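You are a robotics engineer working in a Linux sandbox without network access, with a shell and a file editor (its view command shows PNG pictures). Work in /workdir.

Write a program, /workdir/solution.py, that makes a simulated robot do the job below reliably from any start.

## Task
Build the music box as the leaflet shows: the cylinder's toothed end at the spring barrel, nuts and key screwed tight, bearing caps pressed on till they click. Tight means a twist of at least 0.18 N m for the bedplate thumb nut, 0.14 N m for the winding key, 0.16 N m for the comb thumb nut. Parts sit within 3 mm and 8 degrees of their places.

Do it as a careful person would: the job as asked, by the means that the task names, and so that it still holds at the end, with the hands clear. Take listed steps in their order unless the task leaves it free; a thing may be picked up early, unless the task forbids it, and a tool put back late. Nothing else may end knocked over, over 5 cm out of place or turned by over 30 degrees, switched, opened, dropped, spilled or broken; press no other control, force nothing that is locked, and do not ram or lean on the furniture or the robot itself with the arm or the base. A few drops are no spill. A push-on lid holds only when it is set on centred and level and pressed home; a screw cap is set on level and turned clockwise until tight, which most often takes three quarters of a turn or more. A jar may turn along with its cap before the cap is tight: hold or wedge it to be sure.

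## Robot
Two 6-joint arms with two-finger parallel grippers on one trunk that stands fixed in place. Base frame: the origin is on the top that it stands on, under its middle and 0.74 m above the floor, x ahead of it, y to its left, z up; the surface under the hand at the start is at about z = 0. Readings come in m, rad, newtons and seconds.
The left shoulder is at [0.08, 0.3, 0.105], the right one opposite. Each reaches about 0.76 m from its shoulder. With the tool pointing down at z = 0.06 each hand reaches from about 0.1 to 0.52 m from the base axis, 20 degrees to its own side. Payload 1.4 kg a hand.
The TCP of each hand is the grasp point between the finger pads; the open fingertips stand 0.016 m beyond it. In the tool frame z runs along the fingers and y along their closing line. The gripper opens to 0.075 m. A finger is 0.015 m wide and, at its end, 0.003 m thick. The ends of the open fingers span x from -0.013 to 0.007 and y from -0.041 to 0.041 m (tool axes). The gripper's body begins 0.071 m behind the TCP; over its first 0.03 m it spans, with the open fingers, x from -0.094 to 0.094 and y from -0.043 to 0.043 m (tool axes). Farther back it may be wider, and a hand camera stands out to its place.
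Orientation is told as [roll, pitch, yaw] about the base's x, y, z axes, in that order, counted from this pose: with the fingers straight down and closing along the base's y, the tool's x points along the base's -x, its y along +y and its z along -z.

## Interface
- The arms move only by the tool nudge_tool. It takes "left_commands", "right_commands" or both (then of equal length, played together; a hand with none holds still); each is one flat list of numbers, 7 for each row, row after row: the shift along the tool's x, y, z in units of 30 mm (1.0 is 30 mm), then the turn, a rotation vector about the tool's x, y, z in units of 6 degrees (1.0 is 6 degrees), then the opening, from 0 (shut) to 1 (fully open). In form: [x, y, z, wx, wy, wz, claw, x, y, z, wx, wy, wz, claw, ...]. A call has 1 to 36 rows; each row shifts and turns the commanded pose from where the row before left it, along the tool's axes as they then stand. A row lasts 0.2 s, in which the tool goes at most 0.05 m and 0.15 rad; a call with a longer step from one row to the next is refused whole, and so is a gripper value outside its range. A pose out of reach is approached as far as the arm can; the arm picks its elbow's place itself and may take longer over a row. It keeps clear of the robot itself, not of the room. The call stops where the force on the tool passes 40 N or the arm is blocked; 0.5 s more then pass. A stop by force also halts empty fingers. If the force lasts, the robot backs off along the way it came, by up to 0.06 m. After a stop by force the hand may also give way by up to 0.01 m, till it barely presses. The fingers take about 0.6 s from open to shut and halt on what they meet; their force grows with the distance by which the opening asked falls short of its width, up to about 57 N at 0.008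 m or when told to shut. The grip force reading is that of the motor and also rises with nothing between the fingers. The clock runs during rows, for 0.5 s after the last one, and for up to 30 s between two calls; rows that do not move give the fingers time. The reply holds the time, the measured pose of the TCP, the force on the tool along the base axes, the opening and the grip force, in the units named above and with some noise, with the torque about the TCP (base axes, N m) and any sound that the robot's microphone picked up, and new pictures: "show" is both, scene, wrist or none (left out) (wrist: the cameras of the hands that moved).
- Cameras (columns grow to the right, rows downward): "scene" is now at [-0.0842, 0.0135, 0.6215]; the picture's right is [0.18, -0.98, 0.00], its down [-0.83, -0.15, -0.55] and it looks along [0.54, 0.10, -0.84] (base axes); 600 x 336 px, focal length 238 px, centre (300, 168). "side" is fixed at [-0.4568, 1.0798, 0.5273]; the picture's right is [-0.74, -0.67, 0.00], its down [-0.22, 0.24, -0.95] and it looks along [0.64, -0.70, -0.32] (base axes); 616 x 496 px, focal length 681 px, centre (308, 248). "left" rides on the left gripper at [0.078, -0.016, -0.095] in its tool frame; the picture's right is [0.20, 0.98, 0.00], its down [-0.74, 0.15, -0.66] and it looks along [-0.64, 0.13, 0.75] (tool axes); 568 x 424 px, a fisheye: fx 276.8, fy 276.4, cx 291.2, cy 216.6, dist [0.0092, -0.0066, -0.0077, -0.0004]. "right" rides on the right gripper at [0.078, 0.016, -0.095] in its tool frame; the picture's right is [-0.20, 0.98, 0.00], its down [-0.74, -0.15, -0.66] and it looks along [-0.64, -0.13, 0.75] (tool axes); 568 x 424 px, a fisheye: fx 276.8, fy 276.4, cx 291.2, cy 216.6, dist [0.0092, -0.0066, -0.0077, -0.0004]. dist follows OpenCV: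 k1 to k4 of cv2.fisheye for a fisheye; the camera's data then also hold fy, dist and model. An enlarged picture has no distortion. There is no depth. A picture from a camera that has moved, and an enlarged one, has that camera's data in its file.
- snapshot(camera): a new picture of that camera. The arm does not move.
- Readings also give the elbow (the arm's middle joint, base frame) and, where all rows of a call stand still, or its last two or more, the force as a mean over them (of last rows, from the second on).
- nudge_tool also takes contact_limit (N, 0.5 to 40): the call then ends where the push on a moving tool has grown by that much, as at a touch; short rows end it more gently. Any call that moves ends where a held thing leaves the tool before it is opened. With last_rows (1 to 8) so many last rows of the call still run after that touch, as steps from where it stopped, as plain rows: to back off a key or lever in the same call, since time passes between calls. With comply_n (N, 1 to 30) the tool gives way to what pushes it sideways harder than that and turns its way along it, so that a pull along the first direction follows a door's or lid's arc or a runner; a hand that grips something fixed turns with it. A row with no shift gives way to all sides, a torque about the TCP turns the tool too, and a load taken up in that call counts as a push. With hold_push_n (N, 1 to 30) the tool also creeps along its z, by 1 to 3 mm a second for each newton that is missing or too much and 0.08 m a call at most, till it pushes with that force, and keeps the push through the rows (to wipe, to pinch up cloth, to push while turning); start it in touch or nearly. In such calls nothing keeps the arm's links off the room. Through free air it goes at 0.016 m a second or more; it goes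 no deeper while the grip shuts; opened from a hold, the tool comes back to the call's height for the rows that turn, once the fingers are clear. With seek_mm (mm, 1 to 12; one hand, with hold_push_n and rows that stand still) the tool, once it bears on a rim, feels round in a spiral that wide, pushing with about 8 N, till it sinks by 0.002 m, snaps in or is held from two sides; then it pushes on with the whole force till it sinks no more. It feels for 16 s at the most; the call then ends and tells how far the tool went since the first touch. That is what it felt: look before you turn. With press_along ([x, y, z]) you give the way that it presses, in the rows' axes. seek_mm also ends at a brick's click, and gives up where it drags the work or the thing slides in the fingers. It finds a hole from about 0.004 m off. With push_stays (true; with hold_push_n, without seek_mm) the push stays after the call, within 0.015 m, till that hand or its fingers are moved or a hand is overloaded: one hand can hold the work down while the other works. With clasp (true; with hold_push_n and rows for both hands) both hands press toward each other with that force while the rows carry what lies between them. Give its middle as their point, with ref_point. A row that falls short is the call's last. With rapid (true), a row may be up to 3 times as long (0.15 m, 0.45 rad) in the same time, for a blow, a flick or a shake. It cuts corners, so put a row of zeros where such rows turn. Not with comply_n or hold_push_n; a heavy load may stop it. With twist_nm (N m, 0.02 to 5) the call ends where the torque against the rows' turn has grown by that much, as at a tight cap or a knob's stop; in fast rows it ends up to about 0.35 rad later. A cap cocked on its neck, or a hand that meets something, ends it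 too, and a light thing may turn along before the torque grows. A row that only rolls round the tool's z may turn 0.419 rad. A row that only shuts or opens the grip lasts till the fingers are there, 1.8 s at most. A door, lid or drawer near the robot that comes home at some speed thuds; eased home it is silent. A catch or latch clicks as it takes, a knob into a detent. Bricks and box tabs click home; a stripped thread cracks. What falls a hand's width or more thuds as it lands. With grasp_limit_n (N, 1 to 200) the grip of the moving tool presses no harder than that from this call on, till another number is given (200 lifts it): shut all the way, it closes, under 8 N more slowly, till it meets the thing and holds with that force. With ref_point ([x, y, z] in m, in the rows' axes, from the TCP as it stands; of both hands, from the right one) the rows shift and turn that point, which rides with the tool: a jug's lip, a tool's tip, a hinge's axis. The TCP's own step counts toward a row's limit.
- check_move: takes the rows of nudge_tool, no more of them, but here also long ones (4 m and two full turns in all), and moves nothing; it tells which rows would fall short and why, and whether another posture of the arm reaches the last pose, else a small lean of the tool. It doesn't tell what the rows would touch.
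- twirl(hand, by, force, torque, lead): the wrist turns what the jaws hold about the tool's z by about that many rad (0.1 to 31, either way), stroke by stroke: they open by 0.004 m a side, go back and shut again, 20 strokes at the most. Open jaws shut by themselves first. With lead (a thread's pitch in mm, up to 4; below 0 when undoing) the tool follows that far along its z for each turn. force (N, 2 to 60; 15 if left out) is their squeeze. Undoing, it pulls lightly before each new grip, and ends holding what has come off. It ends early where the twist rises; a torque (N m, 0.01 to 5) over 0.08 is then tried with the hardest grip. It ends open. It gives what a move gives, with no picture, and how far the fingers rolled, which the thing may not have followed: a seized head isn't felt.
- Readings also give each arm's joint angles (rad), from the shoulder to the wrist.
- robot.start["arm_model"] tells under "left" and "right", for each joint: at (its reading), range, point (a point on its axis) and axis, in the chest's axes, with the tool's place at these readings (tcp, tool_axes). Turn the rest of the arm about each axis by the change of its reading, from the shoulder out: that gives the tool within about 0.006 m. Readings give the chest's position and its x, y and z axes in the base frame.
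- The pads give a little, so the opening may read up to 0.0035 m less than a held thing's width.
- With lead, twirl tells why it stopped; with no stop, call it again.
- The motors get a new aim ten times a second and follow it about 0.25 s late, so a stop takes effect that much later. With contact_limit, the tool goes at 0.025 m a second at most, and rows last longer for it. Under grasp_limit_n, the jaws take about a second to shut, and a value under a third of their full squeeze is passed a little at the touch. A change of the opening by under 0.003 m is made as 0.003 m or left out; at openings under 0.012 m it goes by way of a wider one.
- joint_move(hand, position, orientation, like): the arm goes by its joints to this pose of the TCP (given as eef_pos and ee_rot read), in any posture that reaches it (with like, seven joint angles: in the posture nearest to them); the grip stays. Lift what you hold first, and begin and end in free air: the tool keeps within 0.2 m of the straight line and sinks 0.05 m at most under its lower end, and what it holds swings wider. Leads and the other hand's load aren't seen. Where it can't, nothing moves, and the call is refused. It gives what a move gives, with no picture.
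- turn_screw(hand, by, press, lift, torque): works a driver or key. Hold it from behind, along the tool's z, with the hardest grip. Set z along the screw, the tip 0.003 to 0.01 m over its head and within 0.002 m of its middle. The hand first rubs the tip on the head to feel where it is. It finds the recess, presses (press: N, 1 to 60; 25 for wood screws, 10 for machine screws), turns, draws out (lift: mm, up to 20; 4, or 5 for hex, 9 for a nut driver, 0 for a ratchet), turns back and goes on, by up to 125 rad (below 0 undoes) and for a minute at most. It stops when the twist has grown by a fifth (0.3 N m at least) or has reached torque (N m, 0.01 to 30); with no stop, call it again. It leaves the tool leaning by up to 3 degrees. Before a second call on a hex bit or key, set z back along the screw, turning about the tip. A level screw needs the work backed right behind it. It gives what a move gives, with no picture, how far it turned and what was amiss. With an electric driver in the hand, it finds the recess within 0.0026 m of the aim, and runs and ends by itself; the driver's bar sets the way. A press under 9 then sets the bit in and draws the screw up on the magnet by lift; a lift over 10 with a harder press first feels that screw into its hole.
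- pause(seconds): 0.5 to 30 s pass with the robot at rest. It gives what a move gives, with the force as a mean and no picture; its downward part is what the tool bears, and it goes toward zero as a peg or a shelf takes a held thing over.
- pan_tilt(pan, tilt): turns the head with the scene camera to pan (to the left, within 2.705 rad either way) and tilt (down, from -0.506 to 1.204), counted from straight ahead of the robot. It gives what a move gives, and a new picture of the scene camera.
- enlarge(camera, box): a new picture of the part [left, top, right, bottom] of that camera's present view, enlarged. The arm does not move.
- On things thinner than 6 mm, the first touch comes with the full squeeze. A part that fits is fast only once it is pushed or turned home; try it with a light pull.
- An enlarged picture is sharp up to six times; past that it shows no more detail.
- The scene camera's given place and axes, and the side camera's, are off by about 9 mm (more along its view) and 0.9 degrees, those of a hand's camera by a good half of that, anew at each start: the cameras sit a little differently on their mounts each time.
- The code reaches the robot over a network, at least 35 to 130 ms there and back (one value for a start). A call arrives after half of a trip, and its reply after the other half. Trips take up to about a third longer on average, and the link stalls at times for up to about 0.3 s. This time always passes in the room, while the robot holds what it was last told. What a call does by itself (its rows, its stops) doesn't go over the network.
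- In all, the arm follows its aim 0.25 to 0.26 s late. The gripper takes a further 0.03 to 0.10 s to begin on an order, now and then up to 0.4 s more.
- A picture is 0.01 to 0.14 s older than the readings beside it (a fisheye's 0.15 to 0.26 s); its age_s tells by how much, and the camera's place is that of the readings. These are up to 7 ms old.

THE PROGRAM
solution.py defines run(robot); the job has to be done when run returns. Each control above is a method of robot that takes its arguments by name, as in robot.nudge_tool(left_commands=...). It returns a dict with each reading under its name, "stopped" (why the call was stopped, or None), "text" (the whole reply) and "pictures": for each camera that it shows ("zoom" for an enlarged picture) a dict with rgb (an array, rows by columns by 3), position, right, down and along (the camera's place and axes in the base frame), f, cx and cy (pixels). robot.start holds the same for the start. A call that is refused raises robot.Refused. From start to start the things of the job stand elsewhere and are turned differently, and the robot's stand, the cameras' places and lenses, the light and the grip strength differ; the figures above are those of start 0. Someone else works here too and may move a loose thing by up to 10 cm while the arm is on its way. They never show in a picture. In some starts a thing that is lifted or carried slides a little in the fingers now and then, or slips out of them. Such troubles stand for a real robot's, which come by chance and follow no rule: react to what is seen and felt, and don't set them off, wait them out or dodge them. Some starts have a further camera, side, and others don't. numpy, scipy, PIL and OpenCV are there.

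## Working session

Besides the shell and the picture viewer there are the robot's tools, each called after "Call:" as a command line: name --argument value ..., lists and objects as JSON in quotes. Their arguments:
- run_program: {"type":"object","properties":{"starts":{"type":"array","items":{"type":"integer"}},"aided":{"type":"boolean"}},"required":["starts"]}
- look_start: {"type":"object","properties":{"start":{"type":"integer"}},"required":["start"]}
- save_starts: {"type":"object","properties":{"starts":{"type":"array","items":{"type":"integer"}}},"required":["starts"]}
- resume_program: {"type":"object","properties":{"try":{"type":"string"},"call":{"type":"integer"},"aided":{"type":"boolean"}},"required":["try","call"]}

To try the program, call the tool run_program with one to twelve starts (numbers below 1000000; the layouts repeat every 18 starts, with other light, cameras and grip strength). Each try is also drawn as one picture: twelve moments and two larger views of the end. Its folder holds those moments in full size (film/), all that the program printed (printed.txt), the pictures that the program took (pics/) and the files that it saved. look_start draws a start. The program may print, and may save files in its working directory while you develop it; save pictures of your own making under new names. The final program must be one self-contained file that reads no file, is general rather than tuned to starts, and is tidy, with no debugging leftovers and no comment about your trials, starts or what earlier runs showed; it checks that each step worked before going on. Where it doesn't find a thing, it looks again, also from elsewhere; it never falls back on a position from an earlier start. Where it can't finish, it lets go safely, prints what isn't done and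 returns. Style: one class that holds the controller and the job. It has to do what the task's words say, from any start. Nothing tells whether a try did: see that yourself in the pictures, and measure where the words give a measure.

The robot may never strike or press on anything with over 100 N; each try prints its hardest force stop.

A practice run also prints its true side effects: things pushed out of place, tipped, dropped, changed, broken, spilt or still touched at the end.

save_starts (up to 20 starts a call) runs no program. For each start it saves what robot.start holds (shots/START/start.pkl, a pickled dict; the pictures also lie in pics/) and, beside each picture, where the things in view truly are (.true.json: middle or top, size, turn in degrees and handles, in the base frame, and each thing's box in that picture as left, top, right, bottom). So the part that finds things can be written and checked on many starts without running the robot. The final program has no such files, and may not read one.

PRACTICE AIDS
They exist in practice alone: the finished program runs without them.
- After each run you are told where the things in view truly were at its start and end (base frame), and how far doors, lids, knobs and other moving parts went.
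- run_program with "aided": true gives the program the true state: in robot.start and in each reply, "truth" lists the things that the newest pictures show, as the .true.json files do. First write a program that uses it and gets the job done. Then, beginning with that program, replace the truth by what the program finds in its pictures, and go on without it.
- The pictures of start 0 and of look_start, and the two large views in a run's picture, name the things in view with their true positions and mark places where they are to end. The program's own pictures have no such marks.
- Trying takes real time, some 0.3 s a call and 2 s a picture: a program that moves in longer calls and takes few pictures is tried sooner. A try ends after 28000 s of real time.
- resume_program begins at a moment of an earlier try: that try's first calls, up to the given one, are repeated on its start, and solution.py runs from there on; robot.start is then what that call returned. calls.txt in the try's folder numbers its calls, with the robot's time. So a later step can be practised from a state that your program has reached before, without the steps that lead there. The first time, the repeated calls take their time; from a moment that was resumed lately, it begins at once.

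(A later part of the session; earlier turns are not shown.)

```bash
cd /workdir && cat src/60_see.py
```

```text
    # ------------------------------------------------------------------------------------------------ seeing

    def zoom(self, eye, point, grain=0.0002):
        """An enlarged view around a point of the room, with about grain metres to a pixel there."""
        view, seen = eye.view, apply(inv(self.camera(eye)), point)
        half = view.size / 2 if eye is self.head else np.full(2, view.size[0] / 2)
        half = half / np.clip(np.linalg.norm(seen) / grain / view.focus[0], 1.6, 6)
        middle = np.clip(project(view, seen), half, view.size - half)
        reply = self.call('enlarge', camera=eye.name, box=[float(v) for v in (*(middle - half), *(middle + half))])
        return make_view(reply['pictures']['zoom'])

    def blur(self, eye, thing):
        """How far a thing may be from where a camera expects it."""
        H = self.expect(eye, thing)[1][:3]
        return np.sqrt(np.trace(H @ self.doubt @ H.T))

    def cover(self, eye, thing):
        """The solids that may hide a thing from a camera, in that camera's frame."""
        back = inv(self.camera(eye))
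        pieces = [placed(other.model, back @ self.place_of(other)) for other in self.things
                  if other is not thing and other.state != 'lost' and (other is not self.base or thing.state == 'loose')
                  and np.linalg.norm(self.place_of(other)[:3, 3] - self.place_of(thing)[:3, 3])
                  < other.model.radius + thing.model.radius + 0.05]
        return join(*pieces).solids + self.robot_solids(eye)

    def robot_solids(self, eye):
        """The robot's hands and links, in a camera's frame. A hand's own fingers also spoil the edges in front of them."""
        back, solids = inv(self.camera(eye)), []
        for arm in self.arms.values():
            hand = placed(hand_model(round(self.width(arm) / MM)), back @ self.tool(arm)).solids
            joints = apply(back, forward(arm.name, arm.q)[1]) / MM
            links = [hull(np.vstack([a + LINK, b + LINK])).solids[0] for a, b in zip(joints[:3], joints[1:4])]
            if arm is eye:
                fingers = [apply(inv(self.mount(arm)), piece * MM) / MM for piece in hand_corners(self.width(arm) / MM)[:4]]
                hand, links = [hull(np.vstack([piece, 0.8 * piece])).solids[0] for piece in fingers] + hand[4:-1], links[:2]
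            solids += hand + links
        return solids

    def search_fit(self, piece, view, seen, doubt, cover):
        """Fits a shape whose outline may lie many pixels from where it is expected."""
        reach = 3 * pixel_doubt(visible_edges(piece, seen, view, cover), doubt)[1].max(initial=0)
        best = fit_pose(piece, [view], seen, doubt, cover, reaches=(7, 4, 3, 2))
        if reach < 7 or best.share > 0.85:
            return best
        twists = np.random.default_rng(0).multivariate_normal(np.zeros(6), doubt, min(int(reach), 24))
        slid = [slide_search(piece, nudged(seen, twist), view, min(reach, 40), cover) for twist in [np.zeros(6), *twists]]
        for _, start in sorted(slid, key=lambda pair: -pair[0])[:10]:
            fit = fit_pose(piece, [view], seen, doubt, cover, start, (8, 6, 4, 3, 2))
            best = max(best, fit, key=lambda fit: fit.share - 0.01 * fit.surprise ** 2)
            if best.share > 0.85:
                break
        return best

    def measure(self, eye, thing, close=None, least=0.5):
        """Fits a thing (None: the fingers) in the camera's last picture, and in the enlarged one if that is given,
        and learns from it. False if it is not there."""
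        seen, H = self.expect(eye, thing)
        piece = finger_edges(self.width(eye) / MM) if thing is None else thing.model
        cover = () if thing is None else self.cover(eye, thing)
        size = 0.04 if thing is None else thing.model.radius
        noise = spread([0.00015] * 3, [0.001 + 0.0002 / size] * 3)
        noise[:3, :3] += np.outer(*[inv(seen)[:3, 3] * (0.001 + 0.00005 / size)] * 2)
        doubt = H @ self.doubt @ H.T + noise
        fit = self.search_fit(piece, close if eye is self.head else eye.view, seen, doubt, cover)
        if close is not None:
            fit = fit_pose(piece, [eye.view, close], seen, doubt, cover, fit.pose, (9, 6, 4, 3, 2))
        if fit.share < least * (thing.plain if thing else 1) or fit.count < 20 or fit.surprise > 7:
            return False
        self.learn(eye, thing, fit, noise)
        return True

    def colours(self, eye, view):
        """The view's colours as they differ from the table's."""
        if view.tones is None:
            tones = np.log(cv2.GaussianBlur(np.asarray(view.rgb, np.float32), (0, 0), 0.7) + 4)
            view.tones = np.dstack([tones[..., 0] - tones[..., 1], tones[..., 2] - tones[..., 1], tones[..., 1]])
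        if eye.name not in self.table_colour:
            points = apply(inv(self.camera(eye)), TABLE[40:130:2, 60:340:2].reshape(-1, 3))
            tones = pick_colours(view.tones, project(view, points[in_picture(view, points)]))
            self.table_colour[eye.name] = np.median(tones[np.argsort(tones @ [1, 0.3, 0])[:len(tones) // 3]], axis=0)
        return view.tones - np.float32(self.table_colour[eye.name])

    def likeness(self, eye, view, colour, ground='table'):
        """How likely each pixel is to have a colour, where the usual one is that of the ground."""
        if (colour, ground) not in view.likeness:
            own, bare = (np.exp(-0.5 * np.square((self.colours(eye, view) - middle) / sigma).sum(-1))
                         for middle, sigma in np.float32([COLOURS[colour], COLOURS[ground]]))
            view.likeness[colour, ground] = own / (own + (0.03 if colour == ground else 2 * bare + 0.01))
        return view.likeness[colour, ground]

    def overlap(self, eye, view, thing, seen, cover, ground='table'):
        """How well a thing's silhouette at seen agrees with the patch of its colour, and how much of it is bare ground.
        Steel has the colour of much else, so on the table it also has to stand alone."""
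        model, centre = thing.model, inv(seen)[:3, 3]
        pixels = project(view, apply(seen, model.points))
        margin = 0.2 * np.ptp(pixels, axis=0).min()
        grid = np.stack(np.meshgrid(*np.linspace(pixels.min(0) - margin, pixels.max(0) + margin, 44).T), -1).reshape(-1, 2)
        sights = rays(view, grid) * (np.linalg.norm(centre) + model.radius)
        inside = hidden(model.solids, apply(inv(seen), sights), centre, 0)
        shown = in_picture(view, sights, 1) & ~hidden(cover, unit(sights) * np.linalg.norm(centre), np.zeros(3), 0)
        own, bare = (pick_colours(self.likeness(eye, view, colour, ground), grid) * shown for colour in (thing.colour, ground))
        spill = own[~inside].sum() * (4 if 'bell' in thing.kind else 1)
        agreement = own[inside].sum() / ((inside & shown).sum() + spill + 0.3 * (inside & ~shown).sum() + 1)
        if thing.colour == 'steel' and ground == 'table':
            agreement *= min(1, bare[~inside].sum() / (0.87 * (shown & ~inside).sum() + 1)) ** 2
        return agreement, bare[inside].mean()

    def wrong_way(self, eye, view, thing, seen):
        """Whether a cylinder shows its black disc at the other end; its outline is nearly the same both ways."""
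        if thing.kind != 'cylinder':
            return False
        points = np.vstack([spin(0, np.arange(16) * np.pi / 8) @ [side * x, radius, 0]
                            for side in (1, -1) for x, radius in ((0.0565, 0.013), (0.053, 0.02), (0.0495, 0.017))])
        shown = ~hidden(thing.model.solids, points, inv(seen)[:3, 3], 0) & in_picture(view, apply(seen, points))
        blue = pick_colours(self.colours(eye, view), project(view, apply(seen, points)))[:, 1]
        return (shown * np.sign(points[:, 0])) @ np.clip(blue + 0.1, -0.3, 0.3) < 0

    def try_spot(self, eye, view, thing, spot, rest, floor):
        """The best fit of a thing that lies on a floor at about spot, with its quality."""
        back, model, fold = inv(self.camera(eye)), thing.model, folds(thing, rest)
        middle = apply(rest, model.middle) * [1, 1, 0]
        grain = np.linalg.norm(apply(back, spot)) / view.focus[0]
        blur = float(np.clip(round(max(0.0015, 0.02 * model.radius) / grain), 1, 4))
        count = int(2 * np.pi * model.radius / (3 * blur * grain * fold)) + 1
        starts = [back @ pose(turn(Z * yaw), [*spot[:2], floor.height]) @ shifted(rest, -middle)
                  for yaw in np.arange(count) * 2 * np.pi / fold / count]
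        cover = [s for s in self.known_solids(eye, [thing]) if hidden([s], apply(back, spot)[None], np.zeros(3), model.radius)[0]]
        slid = [slide_search(model, M, view, min(0.008 + 0.4 * model.radius, 0.05) / grain, cover, blur) for M in starts]
        axes, fits = adjoint(pose(rest[:3, :3].T)), []
        doubt = axes @ spread(0.005, 0.005, 0.003, [0.03 + floor.rough] * 2, 0.15) @ axes.T + spread([0] * 5, thing.wobble)
        starts = [start for _, start in sorted(slid, key=lambda s: -s[0])[:3]]
        if fold == 1:
            starts.append(slide_search(model, starts[0] @ reversal(thing, rest), view, 0.03 / grain, cover, blur)[1])
        for start in starts:
            fit = fit_pose(model, [view], back @ self.laid_down(eye, thing, start, floor), doubt, cover, reaches=(int(3 * blur) + 2, 4, 3, 2))
            fit.floor, fit.quality = floor, fit.share * self.overlap(eye, view, thing, fit.pose, cover, floor.colour)[0] * (fit.count > 15)
            fit.quality *= 0.5 if self.wrong_way(eye, view, thing, fit.pose) else 1 / thing.plain if rest[2, 2] > 0.5 else 1
            fits.append(fit)
        return max(fits, key=lambda fit: fit.quality)

    def laid_down(self, eye, thing, seen, floor):
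        """The pose in which a thing rests on a floor on the line of sight through seen."""
        C = self.camera(eye)
        M, sight = resting(thing, C @ seen, floor.height), C[:3, :3] @ seen[:3, 3]
        return pose(M[:3, :3], C[:3, 3] + sight * (M[2, 3] - C[2, 3]) / sight[2])

    def floors(self, things):
        """The faces on which things may lie, each with the cells that it covers: the table and, for what has fallen,
        the tops of the box. rough tells how far a thing may be tipped there."""
        floors = [Record(height=0.0, colour='table', rough=0.0, cells=self.table_top() > 0)]
        for host in (self.base, self.bedplate):
            if any(thing.fallen for thing in things) and host.state == ('loose' if host is self.base else 'fitted'):
                M, slab = self.place_of(host), host.model.solids[0]
                top = M[2, 3] + slab[2, 3]
                cells = clearance([slab], apply(inv(M), TABLE + Z * (top - 0.002))) < 0.001
                floors[-1].cells &= ~cells
                floors.append(Record(height=top, colour=host.colour, rough=0.15, cells=cells))
        return floors

    def known_solids(self, eye, without=()):
        """The robot and all that has been found, in a camera's frame."""
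        back = inv(self.camera(eye))
        return join(*[placed(piece.model, back @ piece.place) for piece in self.world(without)]).solids + self.robot_solids(eye)

    def peaks(self, eye, view, floor, values, size, least):
        """The places over a floor, best first, at which a view has a patch of high values that nothing known accounts for."""
        cells = TABLE + (floor.height + 0.011) * Z
        seen = apply(inv(self.camera(eye)), cells)
        amount = np.float32(pick_colours(values, project(view, seen)) * in_picture(view, seen, 2))
        if floor.height:
            amount *= cv2.dilate(floor.cells.astype(np.uint8), np.ones((5, 5)))
        some, margin = amount > 0.1, 0.003 if floor.height else 0.012 if eye is self.head else 0.005
        amount[some] *= ~hidden(self.known_solids(eye), seen[some], np.zeros(3), margin)
        middle, around = (cv2.GaussianBlur(amount, (0, 0), share * size / CELL) for share in (0.3, 1.2))
        amount = (middle - 1.4 * around) * floor.cells
        best = (amount == cv2.dilate(amount, np.ones((7, 7)))) & (amount > least)
        return cells[best][np.argsort(-amount[best])]

    def table_top(self):
        """Which cells lie in reach, and well within the outline of all the bare table that has been seen."""
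        bare = cv2.morphologyEx((self.table_map > 0.6).astype(np.uint8), cv2.MORPH_OPEN, np.ones((9, 9)))
        if bare.any():
            bare = cv2.erode(cv2.fillConvexPoly(bare, cv2.convexHull(cv2.findNonZero(bare)), 1), np.ones((5, 5)))
        return bare * (np.min([np.linalg.norm(TABLE - arm_foot(hand), axis=-1) for hand in SIDE], axis=0) < 0.7)

    def sighting(self, eye, view, thing, floor, near=None):
        """The best fit of a thing where a view shows its colour: at the likeliest places, or at the one by near."""
        size = np.prod(np.ptp(thing.model.points, axis=0)) ** (1 / 3)
        spots = self.peaks(eye, view, floor, self.likeness(eye, view, thing.colour, floor.colour), size, 0.06)
        spots = spots[:3] if near is None else spots[np.linalg.norm(spots - near, axis=1) < thing.model.radius + 0.005][:1]
        fits = [self.try_spot(eye, view, thing, spot, rest, floor) for spot in spots for rest in rests_of(thing)]
        return max(fits, key=lambda fit: fit.quality, default=Record(quality=0.0))

    def note_found(self, eye, thing, fit):
        rough = fit.floor.rough
        self.put(thing, self.laid_down(eye, thing, fit.pose, fit.floor), 0.03, 0.2, level=(0.0003 + 0.02 * rough, 0.003 + rough))
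        self.learn(eye, thing, fit, spread([0.001] * 3, [0.01 + 0.001 / thing.model.radius] * 3))

    def in_sight(self, eye, thing):
        """Whether a camera's last picture should show a thing well."""
        seen = apply(inv(self.camera(eye)), self.middle(thing)[None])
        cover = self.robot_solids(eye) if thing is self.base else self.known_solids(eye, [thing])
        return (in_picture(eye.view, seen, 25)[0] and (eye is self.head or np.linalg.norm(seen) < 0.45)
                and not hidden(cover, seen, np.zeros(3), 0.01)[0])

    def recheck(self, eye):
        """Measures the loose things whose place a camera knows only roughly, and gives up those that have gone."""
        for thing in self.things:
            if thing.state == 'loose' and self.in_sight(eye, thing):
                rough = self.blur(eye, thing) > 0.007 or thing is self.base and eye is self.head
                if not (rough and self.measure(eye, thing, self.zoom(eye, self.middle(thing), 0.0005), 0.6)):
                    if self.overlap(eye, eye.view, thing, self.expect(eye, thing)[0], self.robot_solids(eye))[1] > 0.75:
                        thing.state = 'lost'

    def fit_leaflet(self):
        """Finds where the leaflet stands behind the base."""
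        base, cover = self.expect(self.head, self.base)[0], self.robot_solids(self.head)
        for x in range(-180, 181, 40):
            fit = self.search_fit(LEAFLET_SHEET, self.head.view, base @ at(x, 165, -6), spread(0.015, 0.02, 0.004, 0.015, 0.01, 0.04), cover)
            if fit.share > self.leaflet.share and fit.count > 70:
                self.leaflet = Record(pose=inv(base) @ fit.pose, share=fit.share)

    def scan(self, eye):
        """Looks for the lost things in a camera's last picture."""
        seen, bare = apply(inv(self.camera(eye)), TABLE), self.likeness(eye, eye.view, 'table')
        self.table_map = np.maximum(self.table_map, pick_colours(bare, project(eye.view, seen)) * in_picture(eye.view, seen))
        self.recheck(eye)
        for thing in (self.base, self.bedplate):
            if thing.state == 'lost':
                fit = max([self.sighting(eye, eye.view, thing, floor) for floor in self.floors([thing])], key=lambda fit: fit.quality)
                if fit.quality > GOOD_FIT:
                    self.note_found(eye, thing, fit)
        if self.base.state != 'lost':
            if eye is self.head and self.leaflet.share < 0.8:
                self.fit_leaflet()
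            for floor in self.floors(self.lost()):
                lost = [thing for thing in self.lost() if thing is not self.bedplate and (thing.fallen or not floor.height)]
                if lost:
                    self.sort_out(eye, lost, floor)

    def sort_out(self, eye, lost, floor):
        """Enlarges whatever is not accounted for on a floor, and matches it with the lost things."""
        found, odd = [], 1 - self.likeness(eye, eye.view, 'table')
        if floor.height:
            odd = np.max([self.likeness(eye, eye.view, thing.colour, floor.colour) for thing in lost], axis=0)
        for blob in self.peaks(eye, eye.view, floor, odd, 0.022, 0.08 if floor.height else 0.18)[:40]:
            if not any(clearance(solids, blob) < 0.012 for solids, _ in found):
                close = self.zoom(eye, blob, 0.0005)
                fits = {(thing.kind, thing.tipped): thing for thing in lost}
                fits = {key: self.sighting(eye, close, thing, floor, blob) for key, thing in fits.items()}
                fits = [fits[thing.kind, thing.tipped] for thing in lost]
                fit, thing = max(zip(fits, lost), key=lambda pair: pair[0].quality)
                if fit.quality > GOOD_FIT:
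                    found.append((placed(thing.model, self.camera(eye) @ fit.pose).solids, fits))
        qualities = np.reshape([fit.quality for _, fits in found for fit in fits], (-1, len(lost)))
        for row, column in zip(*linear_sum_assignment(qualities ** 2, True)):
            if qualities[row, column] > max(GOOD_FIT, 0.85 * qualities[row].max()):
                self.note_found(eye, lost[column], found[row][1][column])

    def lost(self):
        return [thing for thing in self.things if thing.state == 'lost']

    def look_round(self, point, distances, margin=0.03):
        """Takes pictures of a point from three sides with the nearer hand, and gives its arm each time."""
        arm = min(self.arms.values(), key=lambda arm: np.linalg.norm(point - arm_foot(arm.name)))
        self.clear_way(arm)
        arm.opening = 1.0
        options = self.viewpoints(arm, point, distances, margin=margin)
        for roll in (0, 1.0, -1.0)[:len(options)]:
            if self.travel(arm, min(options, key=lambda option: abs(option[1][5] - roll) + abs(option[1][4]))[0], look=True):
                yield arm

    def looks(self):
        """Takes one picture of the table after another, each from somewhere else, and gives the camera each time."""
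        for pans, swings, twists in (((0.55, -0.45), (1.3, 0.6, -0.1), (0,)), ((0.9, 0.05, -0.8), (1.7, 0.9, 0.2, -0.7), (0,)),
                                     ((0.3,), (1.3, 0.6, -0.1, -0.8), (1.5, -1.5))):
            for arm in self.arms.values():
                self.park(arm)
            for pan in pans:
                self.call('pan_tilt', pan=pan, tilt=0.95)
                yield self.head
            for thing in self.lost():
                if thing.fallen and thing.home is not None:
                    yield from self.look_round(self.middle(thing if len(pans) == 2 else self.base) * [1, 1, 0.3], (0.24, 0.3))
            for arm in self.arms.values():
                self.clear_way(arm)
                for twist, swing in itertools.product(twists, np.multiply(swings, SIDE[arm.name])):
                    arm.opening = 1.0
                    if self.travel(arm, tool_pose(arm_foot(arm.name) + 0.28 * heading(swing) + 0.15 * Z, swing + twist, 0.3), True):
                        yield arm

    def find(self, things):
        """Looks round until none of the things is lost. False if some are not found."""
        looks = self.looks()
        while any(thing.state == 'lost' for thing in things):
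            eye = next(looks, None)
            if eye is None:
                return False
            self.scan(eye)
        return True

    def viewpoints(self, arm, point, distances, leans=(-0.3, 0.0, 0.3, 0.55), margin=0.03, rise=0.3):
        """Reachable tool poses, with their joint readings, from which the hand's camera sees point above its fingers."""
        toward = np.arctan2(*(point - arm_foot(arm.name))[1::-1])
        poses = []
        for yaw, lean, far in itertools.product(toward + np.linspace(-1.8, 1.8, 13), leans, distances):
            G = tool_pose(np.zeros(3), yaw, lean)
            poses.append(shifted(G, point - apply(G @ self.mount(arm), unit(np.array([0, -rise, 1])) * far)))
        poses, world = np.array(poses), self.world()
        joints = self.joints_for(arm, poses)
        return [(G, q) for G, q in zip(poses, joints)
                if G[2, 3] > 0.1 and comfort(arm.name, q) > 0.08 and self.clearances(arm, G, world).min() > margin]

    def calibrate(self, arm):
        """Looks at the largest thing in reach from several sides, until the arm's errors are known."""
        self.clear_way(arm)
        arm.opening = 1.0
        for thing in sorted([thing for thing in self.things if thing.state == 'loose'], key=lambda thing: -thing.model.radius):
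            middle = self.middle(thing) * [1, 1, 0.6]
            options = self.viewpoints(arm, middle, (0.26, 0.32, 0.4), margin=0.045)
            if len(options) > 8:
                break
        for roll, pitch in ((0, 0.3), (-1.3, 0), (1.3, 0), (0, -0.3), (0.7, 0.55), (-0.7, 0.55)):
            def cost(option):
                G, q = option
                return abs(q[5] - roll) + abs(q[1:4].sum() - np.pi + pitch) + 8 * np.linalg.norm(G[:3, 3] - middle)
            if options and self.travel(arm, options.pop(int(np.argmin([cost(option) for option in options])))[0], look=True):
                self.measure(arm, None, self.zoom(arm, apply(self.tool(arm), [0, 0, -0.01])) if roll == 0 else None, 0.7)
                if self.measure(arm, thing, None if thing is self.base else self.zoom(arm, middle, 0.0005), 0.72):
                    self.scan(arm)
```

```bash
cd /workdir && cat src/70_plan.py src/90_job.py; sed -n 14,32p src/50_core.py
```

```text
    # ------------------------------------------------------------------------------------------------ planning

    def first(self, kind):
        return next(thing for thing in self.things if thing.kind == kind)

    def seats(self, step, thing):
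        """All the poses in which a thing would sit right, in its host's frame."""
        return step.seat @ (yaws(24) if step.free else thing.likes)

    def at_rest(self, thing):
        """Where a thing lies, leaving out how far it is tipped."""
        M = self.place_of(thing)
        return pose(resting(thing, M)[:3, :3], M[:3, 3])

    def effort(self, grasps, places, moves, least, slew=0.0):
        """How awkward it is to hold a thing at places, by grasp and by arm; infinite where it cannot be done. The hand
        also has to make each of the moves from there, for which it is taken to have at least the room least."""
        grasps = np.array(grasps)
        heights = np.einsum('...j,gjk->...gk', places[..., 2, :], grasps)
        usable = heights[..., 2] < -0.5
        usable[usable] = (heights[usable][:, :3] @ HAND_HULL.T).min(-1) + heights[usable][:, 3] > -0.0008
        *where, which = np.nonzero(usable)
        G, out = slewed(places[tuple(where)] @ grasps[which], slew), np.full((*usable.shape, 2), np.inf)
        for number, arm in enumerate(self.arms.values()):
            q = self.joints_for(arm, G)
            fine = joint_room(q) > 0
            held, q, cost = G[fine], q[fine], np.full(len(G), np.inf)
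            room = np.min([comfort(arm.name, q), *[comfort(arm.name, self.joints_for(arm, move(held))).clip(least) for move in moves]], axis=0)
            cost[fine] = np.where(room > 0.015, 0.1 / room.clip(0.015) + 0.5 * q[:, 4] ** 2 + 6 * (1 + held[:, 2, 2]), np.inf)
            for _, M in [failure for failure in self.failures if failure[0] is arm]:
                cost += 3 * np.exp(-np.square((G - M)[:, :3] / [0.4, 0.4, 0.4, 0.03]).sum((1, 2)))
            out[usable, number] = cost
        return out.reshape(*usable.shape[:-1], -1)

    def crowding(self, thing, grip, place, given, slew=0.0):
        """A cost that grows as the open hand comes near other things, with the thing held at place; and as the
        thing itself does, unless that place is given."""
        G, world, hand = slewed(place @ grip.pose, slew), self.world([thing]), open_hand(grip)
        room = min(distance(hand, G, piece.model, piece.place) for piece in world)
        if not given:
            room = min(room, *[distance(thing.model, place, piece.model, piece.place) + 0.004 for piece in world])
        if room < 0.0002 or slew and distance(hand, G, thing.model, place) < 0.001:
            return np.inf
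        return max(0, 0.005 / room - 0.5) + max(0, 3 - 100 * distance(hand, G, FIXTURES, at()))

    def picking(self, grasps, places, slew=0.0):
        return self.effort(grasps, places, [lambda G: G @ at(z=-35), lambda G: shifted(G, 0.012 * Z)], 0.02, slew)

    def seating(self, step, grasps, seats):
        steep = np.einsum('sj,gj->sg', seats[:, 2], np.array(grasps)[:, :, 2]) > -0.83
        return 1.5 * self.effort(grasps, seats, [lambda G: shifted(G, Z * (step.depth + 0.01))], -1) + 2 * steep.repeat(2, 1)

    def best_seat(self, arm, step, width):
        """Which of its seats suits the held thing best, as it lies in the fingers; None if none will do."""
        grip = Record(pose=inv(self.in_hand(arm)), width=width)
        seats = self.place_of(self.first(step.host)) @ self.seats(step, arm.held)
        costs = self.seating(step, [grip.pose], seats)[:, list(self.arms).index(arm.name)]
        costs = [cost + self.crowding(arm.held, grip, seat, True) if np.isfinite(cost) else cost for cost, seat in zip(costs, seats)]
        return int(np.argmin(costs)) if np.isfinite(min(costs)) else None

    def free_places(self, thing):
        """Poses in which a thing could be set down for a while."""
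        bare = (cv2.medianBlur(self.table_map.astype(np.float32), 5) > 0.5) & (TABLE[..., 0] > 0.06)
        bare = cv2.distanceTransform(bare.astype(np.uint8), cv2.DIST_L2, 3)
        spots, room = TABLE[::6, ::6].reshape(-1, 3), bare[::6, ::6].ravel() * CELL
        for piece in self.world([thing]):
            room = np.minimum(room, clearance(piece.model.solids, apply(inv(piece.place), spots + 0.008 * Z)))
        out = np.array([np.linalg.norm(spots - arm_foot(hand), axis=1) for hand in SIDE])
        good = (room > 0.6 * thing.model.radius + 0.02) & (out.min(0) > 0.18) & (out.min(0) < 0.46)
        order = np.argsort(-(np.minimum(room, 0.07) + 0.05 * (out.max(0) < 0.5) - 0.1 * np.abs(out.min(0) - 0.33))[good])
        ways = [way for rest in [*rests_of(thing), *thing.perches * thing.tipped] for way in yaws(1 if folds(thing, rest) > 8 else 12) @ rest]
        return [pose(p=spot) @ way for spot in spots[good][order[:90]] for way in ways]

    def plan(self, step, thing, relays=()):
        """The cheapest way from where a thing lies to its seat, as a cost and a list of carries. It may be set down
        at the relays, to be taken up in another way or by the other hand. A light thing may be taken askew, as the
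        closing fingers turn it square."""
        seats = self.place_of(self.first(step.host)) @ self.seats(step, thing)
        here, below = self.at_rest(thing), resting(thing, self.place_of(thing))
        lying = np.array([here if (here - below)[2, 3] > 0.005 else below, *relays])[:, None] @ thing.likes
        present = [thing.host.grip, Record(pose=inv(self.in_hand(thing.host)))] if thing.state == 'held' else []
        present = [Record(pose=grip.pose, width=present[0].width, final=False) for grip in present]
        options = present + thing.grips + thing.rings * thing.tipped
        holds, grasps = [(grip, arm) for grip in options for arm in self.arms.values()], [grip.pose for grip in options]
        slews = [0] if thing.weight or not relays else [0, *np.outer([1, -1], [0.2, 0.3, 0.4, 0.47, 0.55]).flat]
        places = [np.vstack([lying[0]] * len(slews)), *lying[1:], seats]
        costs = [np.vstack([self.picking(grasps, lying[0], slew) + 15 * abs(slew) for slew in slews]), *self.picking(grasps, lying)[1:],
                 self.seating(step, grasps, seats) + [0 if grip.final else np.inf for grip, _ in holds]]
        slews = np.repeat(slews, len(thing.likes))
        for cost, place in zip(costs, lying[:, 0, :3, 3]):
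            cost += (1 + thing.weight) * (np.linalg.norm(place - lying[0, 0, :3, 3]) + np.linalg.norm(place - seats[0, :3, 3]))
        if present:
            costs[0][:] = np.inf
            costs[0][0, list(SIDE).index(thing.host.name):4:2] = CARRY, 0
        least, checked = np.array([cost.min(0) for cost in costs]), {(0, 0, hold) for hold in range(2 * len(present))}
        while True:
            ahead, choices = least[-1], []
            for _ in range(3 if relays else 0):
                onward = least[:-1] + CARRY + ahead
                via = np.vstack([least[:-1] + onward.min(1).clip(None, NO_WAY)[:, None], least[-1]])
                via[0] = np.inf
                ahead, choices = via.min(0), [(via.argmin(0), onward.argmin(1)), *choices]
            total = least[0] + CARRY + ahead
            if not np.isfinite(total.min()):
                return np.inf, []
            hold, start, visits = total.argmin(), 0, []
            for ends, next_holds in [*choices, (np.full(len(holds), len(lying)), None)]:
                visits += [(place, costs[place][:, hold].argmin(), hold) for place in (start, ends[hold])]
                if ends[hold] == len(lying):
                    break
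                start, hold = ends[hold], next_holds[ends[hold]]
            if checked.issuperset(visits):
                return total.min(), [Record(grip=holds[hold][0], arm=holds[hold][1], like=thing.likes[like % len(thing.likes)],
                                            slew=slews[like], goal=places[end][variant], last=end == len(lying))
                                     for (_, like, hold), (end, variant, _) in zip(visits[::2], visits[1::2])]
            for place, like, hold in set(visits) - checked:
                costs[place][like, hold] += self.crowding(thing, holds[hold][0], places[place][like], place in (0, len(lying)),
                                                          slews[like] if place == 0 else 0)
                least[place] = costs[place].min(0)
                checked.add((place, like, hold))

    def choose(self, step):
        """The loose thing to use for a step, and its carries. One that lies on the box comes first."""
        things = [thing for thing in self.things if thing.kind == step.kind and thing.state == 'loose']
        things = [thing for thing in things if self.middle(thing)[2] > 0.03] or things
        plans = [(*self.plan(step, thing), thing) for thing in things]
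        if min(plan[0] for plan in plans) > 10:
            plans = [(*self.plan(step, thing, self.free_places(thing)), thing) for thing in things]
        cost, carries, thing = min(plans, key=lambda plan: plan[0])
        return thing, carries if cost < NO_WAY else []

    # ------------------------------------------------------------------------------------------------ the job

    def survey(self):
        """Finds the base, learns the errors of both arms by it, and looks for the parts."""
        for arm in self.arms.values():
            self.drive(arm, self.line_to(arm, shifted(self.tool(arm), 0.05 * Z - 0.04 * heading(arm.q[0]))))
        for eye in itertools.islice(self.looks(), 2):
            self.scan(eye)
        if not self.find([self.base]):
            raise Stuck('the base was not found')
        for arm in self.arms.values():
            self.calibrate(arm)
        self.find(self.things)

    def advance(self, step):
        """Makes the next move toward a step, from whatever state the last one has left. True once the step is done."""
        for arm in self.arms.values():
            if arm.held:
                self.play(arm, [], look=True)
                if self.see_held(arm) or arm.held:
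                    self.set_down(arm, step)
                else:
                    self.scan(arm)
        if step.thing and step.thing.state == 'fitted':
            return self.inspect(step) and (not step.torque or self.screw(step))
        things = [thing for thing in self.things if thing.kind == step.kind and thing.state != 'fitted']
        if not self.find(things) and all(thing.state == 'lost' for thing in things):
            if all(thing.fallen for thing in things):
                raise Stuck('the ' + step.kind + ' was not found')
            for thing in things:
                thing.fallen = thing.tipped = True
            return False
        step.thing, carries = self.choose(step)
        if not carries:
            raise Stuck('no hand can bring the ' + step.kind + ' to its place')
        if not self.take(step.thing, carries[0]) or not carries[0].last:
            return False
        return self.insert(step, carries[0]) and (not step.torque or self.screw(step))

    def do(self, step):
        """Keeps at a step until it is done. When the failures mount up, the arm that had the last is calibrated afresh."""
        allowed = len(self.failures) + 4
        for _ in range(20):
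            try:
                if len(self.failures) >= allowed and not any(arm.held for arm in self.arms.values()):
                    arm, allowed = self.failures[-1][0], allowed + 6
                    for part, doubt in ARM_DOUBTS.items():
                        self.unsettle((arm.name, part), doubt / 4)
                    self.calibrate(arm)
                step.done = self.advance(step)
            except (self.robot.Refused, ValueError):
                self.synced = None
            if step.done:
                return
        raise Stuck('the ' + step.kind + ' would not go home')

    def withdraw(self):
        """Lets go of whatever is held, and takes both hands clear."""
        for arm in self.arms.values():
            if arm.held:
                self.set_down(arm, next(step for step in self.steps if step.thing is arm.held))
            self.park(arm)

    def build(self):
        try:
            self.survey()
            for step in self.steps:
                self.do(step)
        except Stuck as reason:
            print('Stopped:', reason)
        finally:
            self.withdraw()
        left = [step.kind for step in self.steps if not step.done]
        print('Not done: ' + ', '.join(left) if left else 'The music box is built.')


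class Stuck(Exception):
    """The job cannot go on."""


def run(robot):
    MusicBoxBuilder(robot).build()
        self.base, self.bedplate = self.things[:2]
        self.leaflet = Record(pose=at(0, 165, -6), share=0.0)
        self.table_colour, self.table_map = {}, np.zeros(TABLE.shape[:2])

    def make_arm(self, hand):
        G = read_pose(self.reading, hand)
        arm = Record(name=hand, q=read_joints(self.reading, hand), aim=G, opening=1.0, held=None, view=None, lag=np.zeros(6),
                     trim=np.zeros((2, 6)), sag=np.zeros(6), push=0.0, mount=inv(G) @ camera_pose(self.reading['pictures'][hand]))
        for part, doubt in ARM_DOUBTS.items():
            self.believe((hand, part), doubt)
        self.believe((hand, 'slack'), spread(SLACK))
        return arm

    # ------------------------------------------------------------------------------------------------ the filter
    # It holds six numbers each for an arm's joint offsets, its foot, its camera's mount and its passing slack, for
    # the scene camera's mount, and for how far each thing lies from where it was first taken to be.

    def believe(self, key, covariance):
        """Starts an entry of the filter afresh."""
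```

```bash
cd /workdir && cat src/80_act.py
```

```text
    # ------------------------------------------------------------------------------------------------ handling

    def middle(self, thing):
        return apply(self.place_of(thing), thing.model.middle)

    def study(self, arm, thing):
        """Measures a loose thing in the picture that was just taken, and enlarged. If it is not as expected, it is
        looked for afresh in that picture, along with what it may have been mistaken for."""
        if thing.fallen and self.lies_otherwise(arm, thing):
            return False
        close = self.zoom(arm, self.middle(thing), max(0.00014, thing.model.radius / 260))
        if self.measure(arm, thing, close, 0.55):
            if not self.wrong_way(arm, close, thing, self.expect(arm, thing)[0]):
                return True
            M = self.place_of(thing)
            self.put(thing, M @ reversal(thing, M), 0.005, 0.05)
            return False
        for other in self.things:
            if other.state == 'loose' and (np.linalg.norm(self.middle(other) - self.middle(thing)) < 0.04
                                           or 'bell' in other.kind and 'bell' in thing.kind):
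                other.state = 'lost'
        self.scan(arm)
        return False

    def lies_otherwise(self, arm, thing):
        """Tries every way in which a thing can rest. True if it is seen to lie in another one than was thought."""
        if len(thing.rests) == 1:
            return False
        spot, up = self.middle(thing), self.place_of(thing)[2, :3]
        close, floor = self.zoom(arm, spot, 0.00025), [floor for floor in self.floors([thing]) if floor.height < spot[2]][-1]
        fits = [self.try_spot(arm, close, thing, spot, rest, floor) for rest in thing.rests]
        thought = np.argmax([(thing.likes[:, :3, :3] @ rest[2, :3] @ up).max() for rest in thing.rests])
        best = max(fits, key=lambda fit: fit.quality)
        if best.quality > max(GOOD_FIT, 1.03 * fits[thought].quality):
            self.note_found(arm, thing, best)
            return True
        return False

    def clear_way(self, arm):
        for other in self.arms.values():
            if other is not arm:
                self.park(other)

    def grasp(self, thing, carry):
        return slewed(self.at_rest(thing) @ carry.like @ carry.grip.pose, carry.slew)

    def take(self, thing, carry):
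        """Picks a thing up. False if the plan has to be made again."""
        arm, grip = carry.arm, carry.grip
        self.clear_way(arm)
        arm.opening = min(1.0, (grip.width + CLEAR) / FULL_OPENING)
        goal = self.grasp(thing, carry)
        far = [back for back in (75, 55) if comfort(arm.name, self.joints_for(arm, self.within_reach(arm, goal @ at(z=-back)))) > 0.01]
        for back in far[:1] + [32]:
            if not (self.travel(arm, self.within_reach(arm, goal @ at(z=-back)), look=True) and self.study(arm, thing)):
                return self.failed(arm, goal)
            goal = self.grasp(thing, carry)
            if comfort(arm.name, self.joints_for(arm, goal)) < 0:
                return self.failed(arm, goal)
        self.settle(arm, self.within_reach(arm, goal @ at(z=-28)), within=(0.003, 0.003, 0.005, 0.04, 0.04, 0.04), tries=2)
        hover = self.hover(arm, goal)
        if not (self.drive(arm, self.line_to(arm, hover), 0.5)
                and self.settle(arm, hover, 0.013 * Z, (0.0012, 0.0012, 0.002, 0.02, 0.02, 0.03), tries=3) < 4):
            self.let_go(arm, grip.width)
            return self.failed(arm, goal)
        self.dip(arm, (self.tool(arm) - goal)[2, 3])
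        lift = 0.02 if self.place_of(thing)[2, 3] < 0.025 else 0.045
        before = self.tool(arm)
        self.grip(arm, 0)
        width = self.width(arm) + 0.0015
        square = abs(width - grip.width) < 0.004
        if not (square or carry.slew and width > 0.007):
            self.let_go(arm, grip.width)
            return self.failed(arm, goal)
        self.hold(arm, thing, inv(before) @ self.place_of(thing), Record(pose=carry.like @ grip.pose, width=max(width, grip.width)))
        self.drive(arm, self.line_to(arm, self.within_reach(arm, shifted(self.tool(arm), lift * Z))), 0.4, look=True, free=False)
        return self.see_held(arm) and square

    def failed(self, arm, G):
        """Remembers a pose of the tool that did not work, so that later plans avoid it."""
        self.failures.append((arm, G))
        return False

    def hold(self, arm, thing, in_hand, grip):
        """Notes that the fingers have centred and squared a thing between them."""
        miss = gap(np.eye(4), in_hand @ grip.pose) * [1, 0, 1, 0, 1, 0]
        thing.host, thing.state, arm.held, arm.grip = arm, 'held', thing, grip
        thing.home = inv(self.mount(arm)) @ nudged(np.eye(4), miss) @ inv(grip.pose)
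        self.error(thing.name)[:] = 0
        self.loosen(arm, 1.0)

    def loosen(self, arm, factor):
        """Allows for the held thing to lie differently in the fingers."""
        thing, frame = arm.held, adjoint(arm.grip.pose @ at(z=10))
        thing.home = nudged(thing.home, self.error(thing.name))
        self.believe(thing.name, frame @ spread(0.0015 * factor, 0.0004, 0.0015 * factor, 0.015, 0.025 * factor, 0.015) @ frame.T
                     + spread([0] * 5, thing.wobble))

    def see_held(self, arm, close=None):
        """Measures the held thing in the fingers. False if it does not show; if they have closed, it is lost."""
        thing = arm.held
        if self.width(arm) < 0.005:
            self.put(thing, self.place_of(thing), 0.03, 0.3)
            thing.state, thing.fallen, thing.tipped, arm.held = 'lost', True, True, None
            return False
        close = close or self.zoom(arm, self.middle(thing), max(0.00012, thing.model.radius / 260))
        for factor in (2, 5, 1):
            if self.measure(arm, thing, close):
                return True
            self.loosen(arm, factor)
        return False

    def let_go(self, arm, width, back=0.03):
        """Opens the fingers and draws them off."""
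        arm.held = None
        self.grip(arm, width + CLEAR)
        self.drive(arm, self.line_to(arm, self.within_reach(arm, self.tool(arm) @ at(z=-back / MM))), 0.5, look=True, free=False)

    def seat_pose(self, step, variant):
        return self.place_of(self.first(step.host)) @ self.seats(step, step.thing)[variant]

    def see_box(self, arm, step, close):
        """Measures what a step's part is fitted to. If none of it is as expected, the base may have been shifted."""
        hosts = [self.base] + [thing for thing in (self.bedplate, self.first('governor'))
                               if thing.state == 'fitted' and thing is not step.thing and thing.kind in ('bedplate', step.host)]
        for shift in (0.003, 0.008, None):
            if any([self.measure(arm, host, close, 0.4) for host in hosts]):
                return True
            if shift:
                self.unsettle(self.base.name, spread(shift, shift, 0, 0, 0, 6 * shift))
        return False

    def sight(self, arm, step, variant):
        """Measures the held thing and its host in one picture."""
        close = self.zoom(arm, apply(self.seat_pose(step, variant), Z * step.depth), 0.00016)
        return self.see_box(arm, step, close) & self.see_held(arm, close)

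    def offset(self, arm, seat):
        """How far the held thing is from its seat, along and about the axes of the room."""
        M = self.place_of(arm.held)
        return np.r_[M[:3, 3] - seat[:3, 3], turn_vector(M[:3, :3] @ seat[:3, :3].T)]

    def shoulder_step(self, arm, depth):
        """The turn of the shoulder that sinks the TCP by depth."""
        G, points, _ = forward(arm.name, arm.q)
        return np.eye(6)[1] * depth / ((G[:3, 3] - points[1]) @ heading(arm.q[0]))

    def hover(self, arm, goal):
        """The pose just over goal from which the shoulder alone leads there; the other joints then stay as they are."""
        return self.tool(arm, self.joints_for(arm, goal) - self.shoulder_step(arm, 0.005))

    def dip(self, arm, depth):
        self.drive(arm, [arm.q + self.shoulder_step(arm, depth)], 0.3, free=False)

    def line_up(self, arm, step, variant, beyond):
        """Holds the part just over its seat, or beyond it as the camera looks, so that the shoulder alone will lower
        it into the mouth. False if that cannot be seen to be so."""
        size = arm.held.model.radius
        within = np.r_[0.0006, 0.0006, 0.0015, [min(0.025, 0.002 / size)] * 2, 0.0007 / size]
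        if len(arm.held.likes) > 8 and arm.held.kind != 'cylinder' or step.free:
            within[5] = 0.08
        for attempt in range(5):
            if not self.sight(arm, step, variant):
                return False
            inside, seat = self.in_hand(arm), self.seat_pose(step, variant)
            aside = beyond * unit((seat - self.camera(arm))[:3, 3] * [1, 1, 0])
            goal, before = self.hover(arm, shifted(seat, aside + Z * (step.depth - 0.001)) @ inv(inside)), arm.q
            miss = self.settle(arm, goal, inside[:3, 3], within)
            if attempt and np.abs(arm.q - before).max() < 0.008 * attempt and miss < 1 + 0.3 * attempt:
                return True
            self.play(arm, [], look=True)
        return miss < 4

    def lower(self, arm, step, variant):
        """Lets the lined-up part down. True if it went as far as it should without force."""
        seat, mouth = self.seat_pose(step, variant), max(step.depth - 0.004, step.stop + 0.002)
        self.dip(arm, self.offset(arm, seat)[2] - max(step.stop - 0.001, step.depth - 0.007))
        if self.offset(arm, seat)[2] > mouth and all(self.bear(arm, arm.held.weight + force, seat) > mouth for force in (3, 6)):
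            return False
        if step.click:
            return True
        arm.push = 0
        goal = shifted(seat, self.offset(arm, seat)[:3] * [0.5, 0.5, 0] + Z * (step.stop - 0.002))
        self.drive(arm, self.line_to(arm, goal @ inv(self.in_hand(arm))), 0.25, free=False)
        return any(self.bear(arm, arm.held.weight + force, seat) < step.stop + 0.002 for force in (3, 6, 9))

    def bear(self, arm, force, seat):
        """Presses the held part down with about force, and gives its height over the seat."""
        arm.push = force
        self.drive(arm, [arm.q], 0.15, free=False)
        return self.offset(arm, seat)[2]

    def press(self, arm, seat):
        """Presses a cap harder and harder until it clicks."""
        for force in (6, 10, 14, 18, 22, 26, 30, 35):
            if self.snapped or self.bear(arm, force, seat) > 0.0035 and force > 10:
                break
        return self.snapped

    def insert(self, step, carry):
        """Takes the held part to its seat and leaves it there. True if it is seen to sit right."""
        arm, thing, variant = carry.arm, step.thing, self.best_seat(carry.arm, step, carry.grip.width)
        if variant is None:
            return self.failed(arm, carry.goal @ carry.grip.pose)
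        goal = self.seat_pose(step, variant) @ inv(self.in_hand(arm))
        if not (self.travel(arm, shifted(goal, Z * (step.depth + 0.01)), look=True) and self.mate(arm, step, variant)):
            return self.failed(arm, goal)
        self.put(thing, shifted(self.seats(step, thing)[variant], Z * step.stop), 0.001, 0.03, self.first(step.host), (0.0015, 0.02))
        step.rise = step.stop
        self.let_go(arm, carry.grip.width)
        return self.sits(arm, step)

    def mate(self, arm, step, variant):
        """Lowers the held part onto its seat, aiming a little nearer or farther if it catches."""
        for beyond in np.array([0, 0, 1.2, -1.2, 2.4, -2.4]) * MM:
            if not self.line_up(arm, step, variant, beyond):
                break
            seat, self.snapped = self.seat_pose(step, variant), False
            down = self.lower(arm, step, variant) and (not step.click or self.press(arm, seat))
            if arm.push:
                self.bear(arm, step.thing.weight if down else 0, seat)
            arm.push = 0
            if down:
                return True
            self.drive(arm, self.line_to(arm, shifted(seat, Z * (step.depth + 0.012)) @ inv(self.in_hand(arm))), 0.3, True, False)
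        return False

    def sits(self, arm, step):
        """Whether the part is on its seat in the picture that was just taken; None if it does not show."""
        thing = step.thing
        close = self.zoom(arm, self.middle(thing), max(0.00016, thing.model.radius / 260))
        self.see_box(arm, step, close)
        if not self.measure(arm, thing, close, 0.4):
            return None
        M = inv(self.place_of(thing.host)) @ self.place_of(thing)
        step.rise = M[2, 3] - step.seat[2, 3]
        swing = np.linalg.norm(M[:3, :3] - self.seats(step, thing)[:, :3, :3], axis=(1, 2)).min() / np.sqrt(2)
        askew = np.linalg.norm(M[:2, 2]) if len(self.seats(step, thing)) > 8 and thing.kind != 'cylinder' else swing
        return np.linalg.norm((M - step.seat)[:2, 3]) < 0.0025 and step.rise < step.stop + 0.002 and askew < 0.14

    def inspect(self, step):
        """Looks at a fitted part from other sides. If it does not sit right, it counts as loose or lost again."""
        thing, home, verdicts = step.thing, step.thing.home, []
        for arm in self.look_round(self.middle(thing), (0.17, 0.22), 0.02):
            self.put(thing, home, 0.002, 0.1, thing.host, (0.005, 0.1))
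            verdicts.append((self.sits(arm, step), self.place_of(thing)))
            if verdicts[-1][0]:
                return True
        seen = [place for verdict, place in verdicts if verdict is not None]
        self.put(thing, seen[-1] if seen else self.place_of(thing), 0.002, 0.05, level=(0.002, 0.05))
        thing.state, thing.fallen, thing.tipped = 'loose' if seen else 'lost', True, True
        return False

    def set_down(self, arm, step):
        """Puts the held thing on the table, where it can best be taken up again for a step."""
        thing = arm.held
        for _ in range(4):
            carries = self.plan(step, thing, self.free_places(thing))[1]
            if not carries:
                break
            goal = carries[0].goal @ carries[0].grip.pose
            there = self.travel(arm, shifted(goal, 0.014 * Z), look=True)
            if not (self.see_held(arm) or arm.held):
                return
            if there and self.settle(arm, shifted(goal, 0.008 * Z), within=(0.004, 0.004, 0.003, 0.02, 0.02, 0.06)) < 3:
                break
            self.failed(arm, goal)
        self.land(arm)

    def land(self, arm):
        """Lowers the held thing until it rests on what is under it, and lets it go."""
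        thing, world, G = arm.held, self.world(), self.tool(arm)
        while (room := self.clearances(arm, G, world).min()) > 0.0003:
            G = shifted(G, -room * Z)
        self.drive(arm, self.line_to(arm, shifted(G, -0.003 * Z)), 0.2, free=False)
        if thing.weight:
            self.bear(arm, thing.weight, G)
        arm.push = 0
        self.put(thing, resting(thing, self.place_of(thing)), 0.003, 0.08)
        self.let_go(arm, arm.grip.width)
        self.study(arm, thing)

    # ------------------------------------------------------------------------------------------------ screwing

    def turning_pose(self, thing, yaw):
        """The tool on a nut or key, leaning so that the wrist is over the thread."""
        return tool_pose(apply(self.place_of(thing), thing.grips[0].point), yaw, TURNING_LEAN) @ at(z=-13)

    def arc(self, arm, thing):
        """The longest run of yaws, clockwise, through which a hand can turn a thing."""
        toward = np.arctan2(*(self.middle(thing) - arm_foot(arm.name))[1::-1])
        options, world = toward + np.arange(2.0, -2.01, -0.1), self.world([thing])
        poses = np.array([self.turning_pose(thing, yaw) for yaw in options])
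        good = np.minimum(*[comfort(arm.name, self.joints_for(arm, shifted(poses, z * Z))) for z in (0, 0.02)]) > 0.06
        good[good] = [self.clearances(arm, G, world, thing.grips[0].width + 0.01).min() > 0.002 for G in poses[good]]
        runs = [list(run) for fine, run in itertools.groupby(range(len(good)), good.__getitem__) if fine]
        return options[max(runs, key=len, default=[])]

    def roll(self, arm, thing, yaws, pace, lift=0.0, **options):
        """Takes the tool round a thing through the yaws, first rising by lift."""
        poses = [shifted(self.turning_pose(thing, yaw), lift * Z) for yaw in yaws]
        if lift:
            self.drive(arm, self.line_to(arm, poses[0]), 0.7, free=False)
        route = self.joints_for(arm, np.array(poses))
        return self.drive(arm, route, pace, free=False, **options, **({'rapid': True} if pace > 1 else {}))

    def yaw_of(self, arm, near):
        G = self.tool(arm)
        return near + np.angle(complex(G[1, 1], -G[0, 1]) * np.exp(-1j * near))

    def twist(self, arm):
        return self.reading[arm.name + '_torque'][2]

    def wings(self, thing, arc):
        """The yaw at which to grip next: the arc's first, or the first one in line with the wings of the key. Where
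        the arc is short, that may lie a little before it; the closing fingers then turn the key the rest of the way."""
        if thing.kind != 'key':
            return arc[0]
        first = max(arc[0] + 0.15, arc[-1] + np.pi + 0.15)
        return first - (first - np.arctan2(*self.place_of(thing)[1::-1, 0])) % np.pi

    def screw(self, step):
        """Turns a nut or the key home, stroke by stroke. True once it has borne well over its torque on its seat."""
        thing, width = step.thing, step.thing.grips[0].width
        arm, arc = max([(arm, self.arc(arm, thing)) for arm in self.arms.values()], key=lambda pair: len(pair[1]))
        if len(arc) < 6:
            return False
        self.clear_way(arm)
        arm.opening, lift, yaw = (width + 0.014) / FULL_OPENING, 0.02 * (thing.kind == 'key'), None
        for stroke in range(int(70 / (0.1 * len(arc)))):
            look, start = lift or stroke % 3 == 0 or step.rise < 0.0015, min(self.wings(thing, arc), arc[0] + 0.1)
            if yaw is not None:
                self.roll(arm, thing, np.linspace(yaw, start, 30), 3, lift, look=look)
            elif not self.travel(arm, shifted(self.turning_pose(thing, start), 0.02 * Z), look=True):
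                return False
            if look:
                self.put(thing, nudged(thing.home, self.error(thing.name)), 0.0004, 0.15, thing.host, (0.002, 0.01))
                if not self.sits(arm, step):
                    return False
            before = self.wings(thing, arc)
            start = min(before, arc[0] + 0.1)
            if lift or yaw is None:
                self.settle(arm, shifted(self.turning_pose(thing, start), 0.02 * Z), within=(0.003, 0.003, 0.005, 0.05, 0.05, 0.1))
                self.drive(arm, self.line_to(arm, self.turning_pose(thing, start)), 0.7)
            self.settle(arm, self.turning_pose(thing, start), within=(0.003, 0.003, 0.002, 0.04, 0.04, 0.2), tries=3)
            self.grip(arm, 0)
            start, near = self.yaw_of(arm, start), step.rise < 0.0012
            end = start - np.pi if lift and start - np.pi > arc[-1] else arc[-1]
            free = self.roll(arm, thing, np.linspace(start, end, 30)[1:], 0.8 if near else 3, twist_nm=0.25)
            tight = near and not free and self.tighten(arm, thing, self.yaw_of(arm, arc.mean()), arc[-1], step.torque + 0.2)
            yaw = self.yaw_of(arm, arc.mean())
            sunk = (before - yaw) / (2 * np.pi) * PITCH
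            step.rise, thing.home = step.rise - sunk, nudged(thing.home, self.error(thing.name)) @ at(0, 0, -sunk / MM, yaw - before)
            self.error(thing.name)[:] = 0
            if tight:
                self.let_go(arm, width - 0.002)
                return True
            self.grip(arm, width + 0.014)
        return False

    def tighten(self, arm, thing, start, end, torque):
        """Turns on in small steps until the wrist has felt torque twice running."""
        felt = []
        for yaw in np.arange(start, end - 0.1, -0.06)[1:14]:
            self.roll(arm, thing, [yaw], 0.6)
            felt.append(self.twist(arm))
            if min(felt[-2:]) > torque and len(felt) > 1:
                self.roll(arm, thing, [self.yaw_of(arm, yaw) + 0.01], 0.6)
                return True
        return False
```

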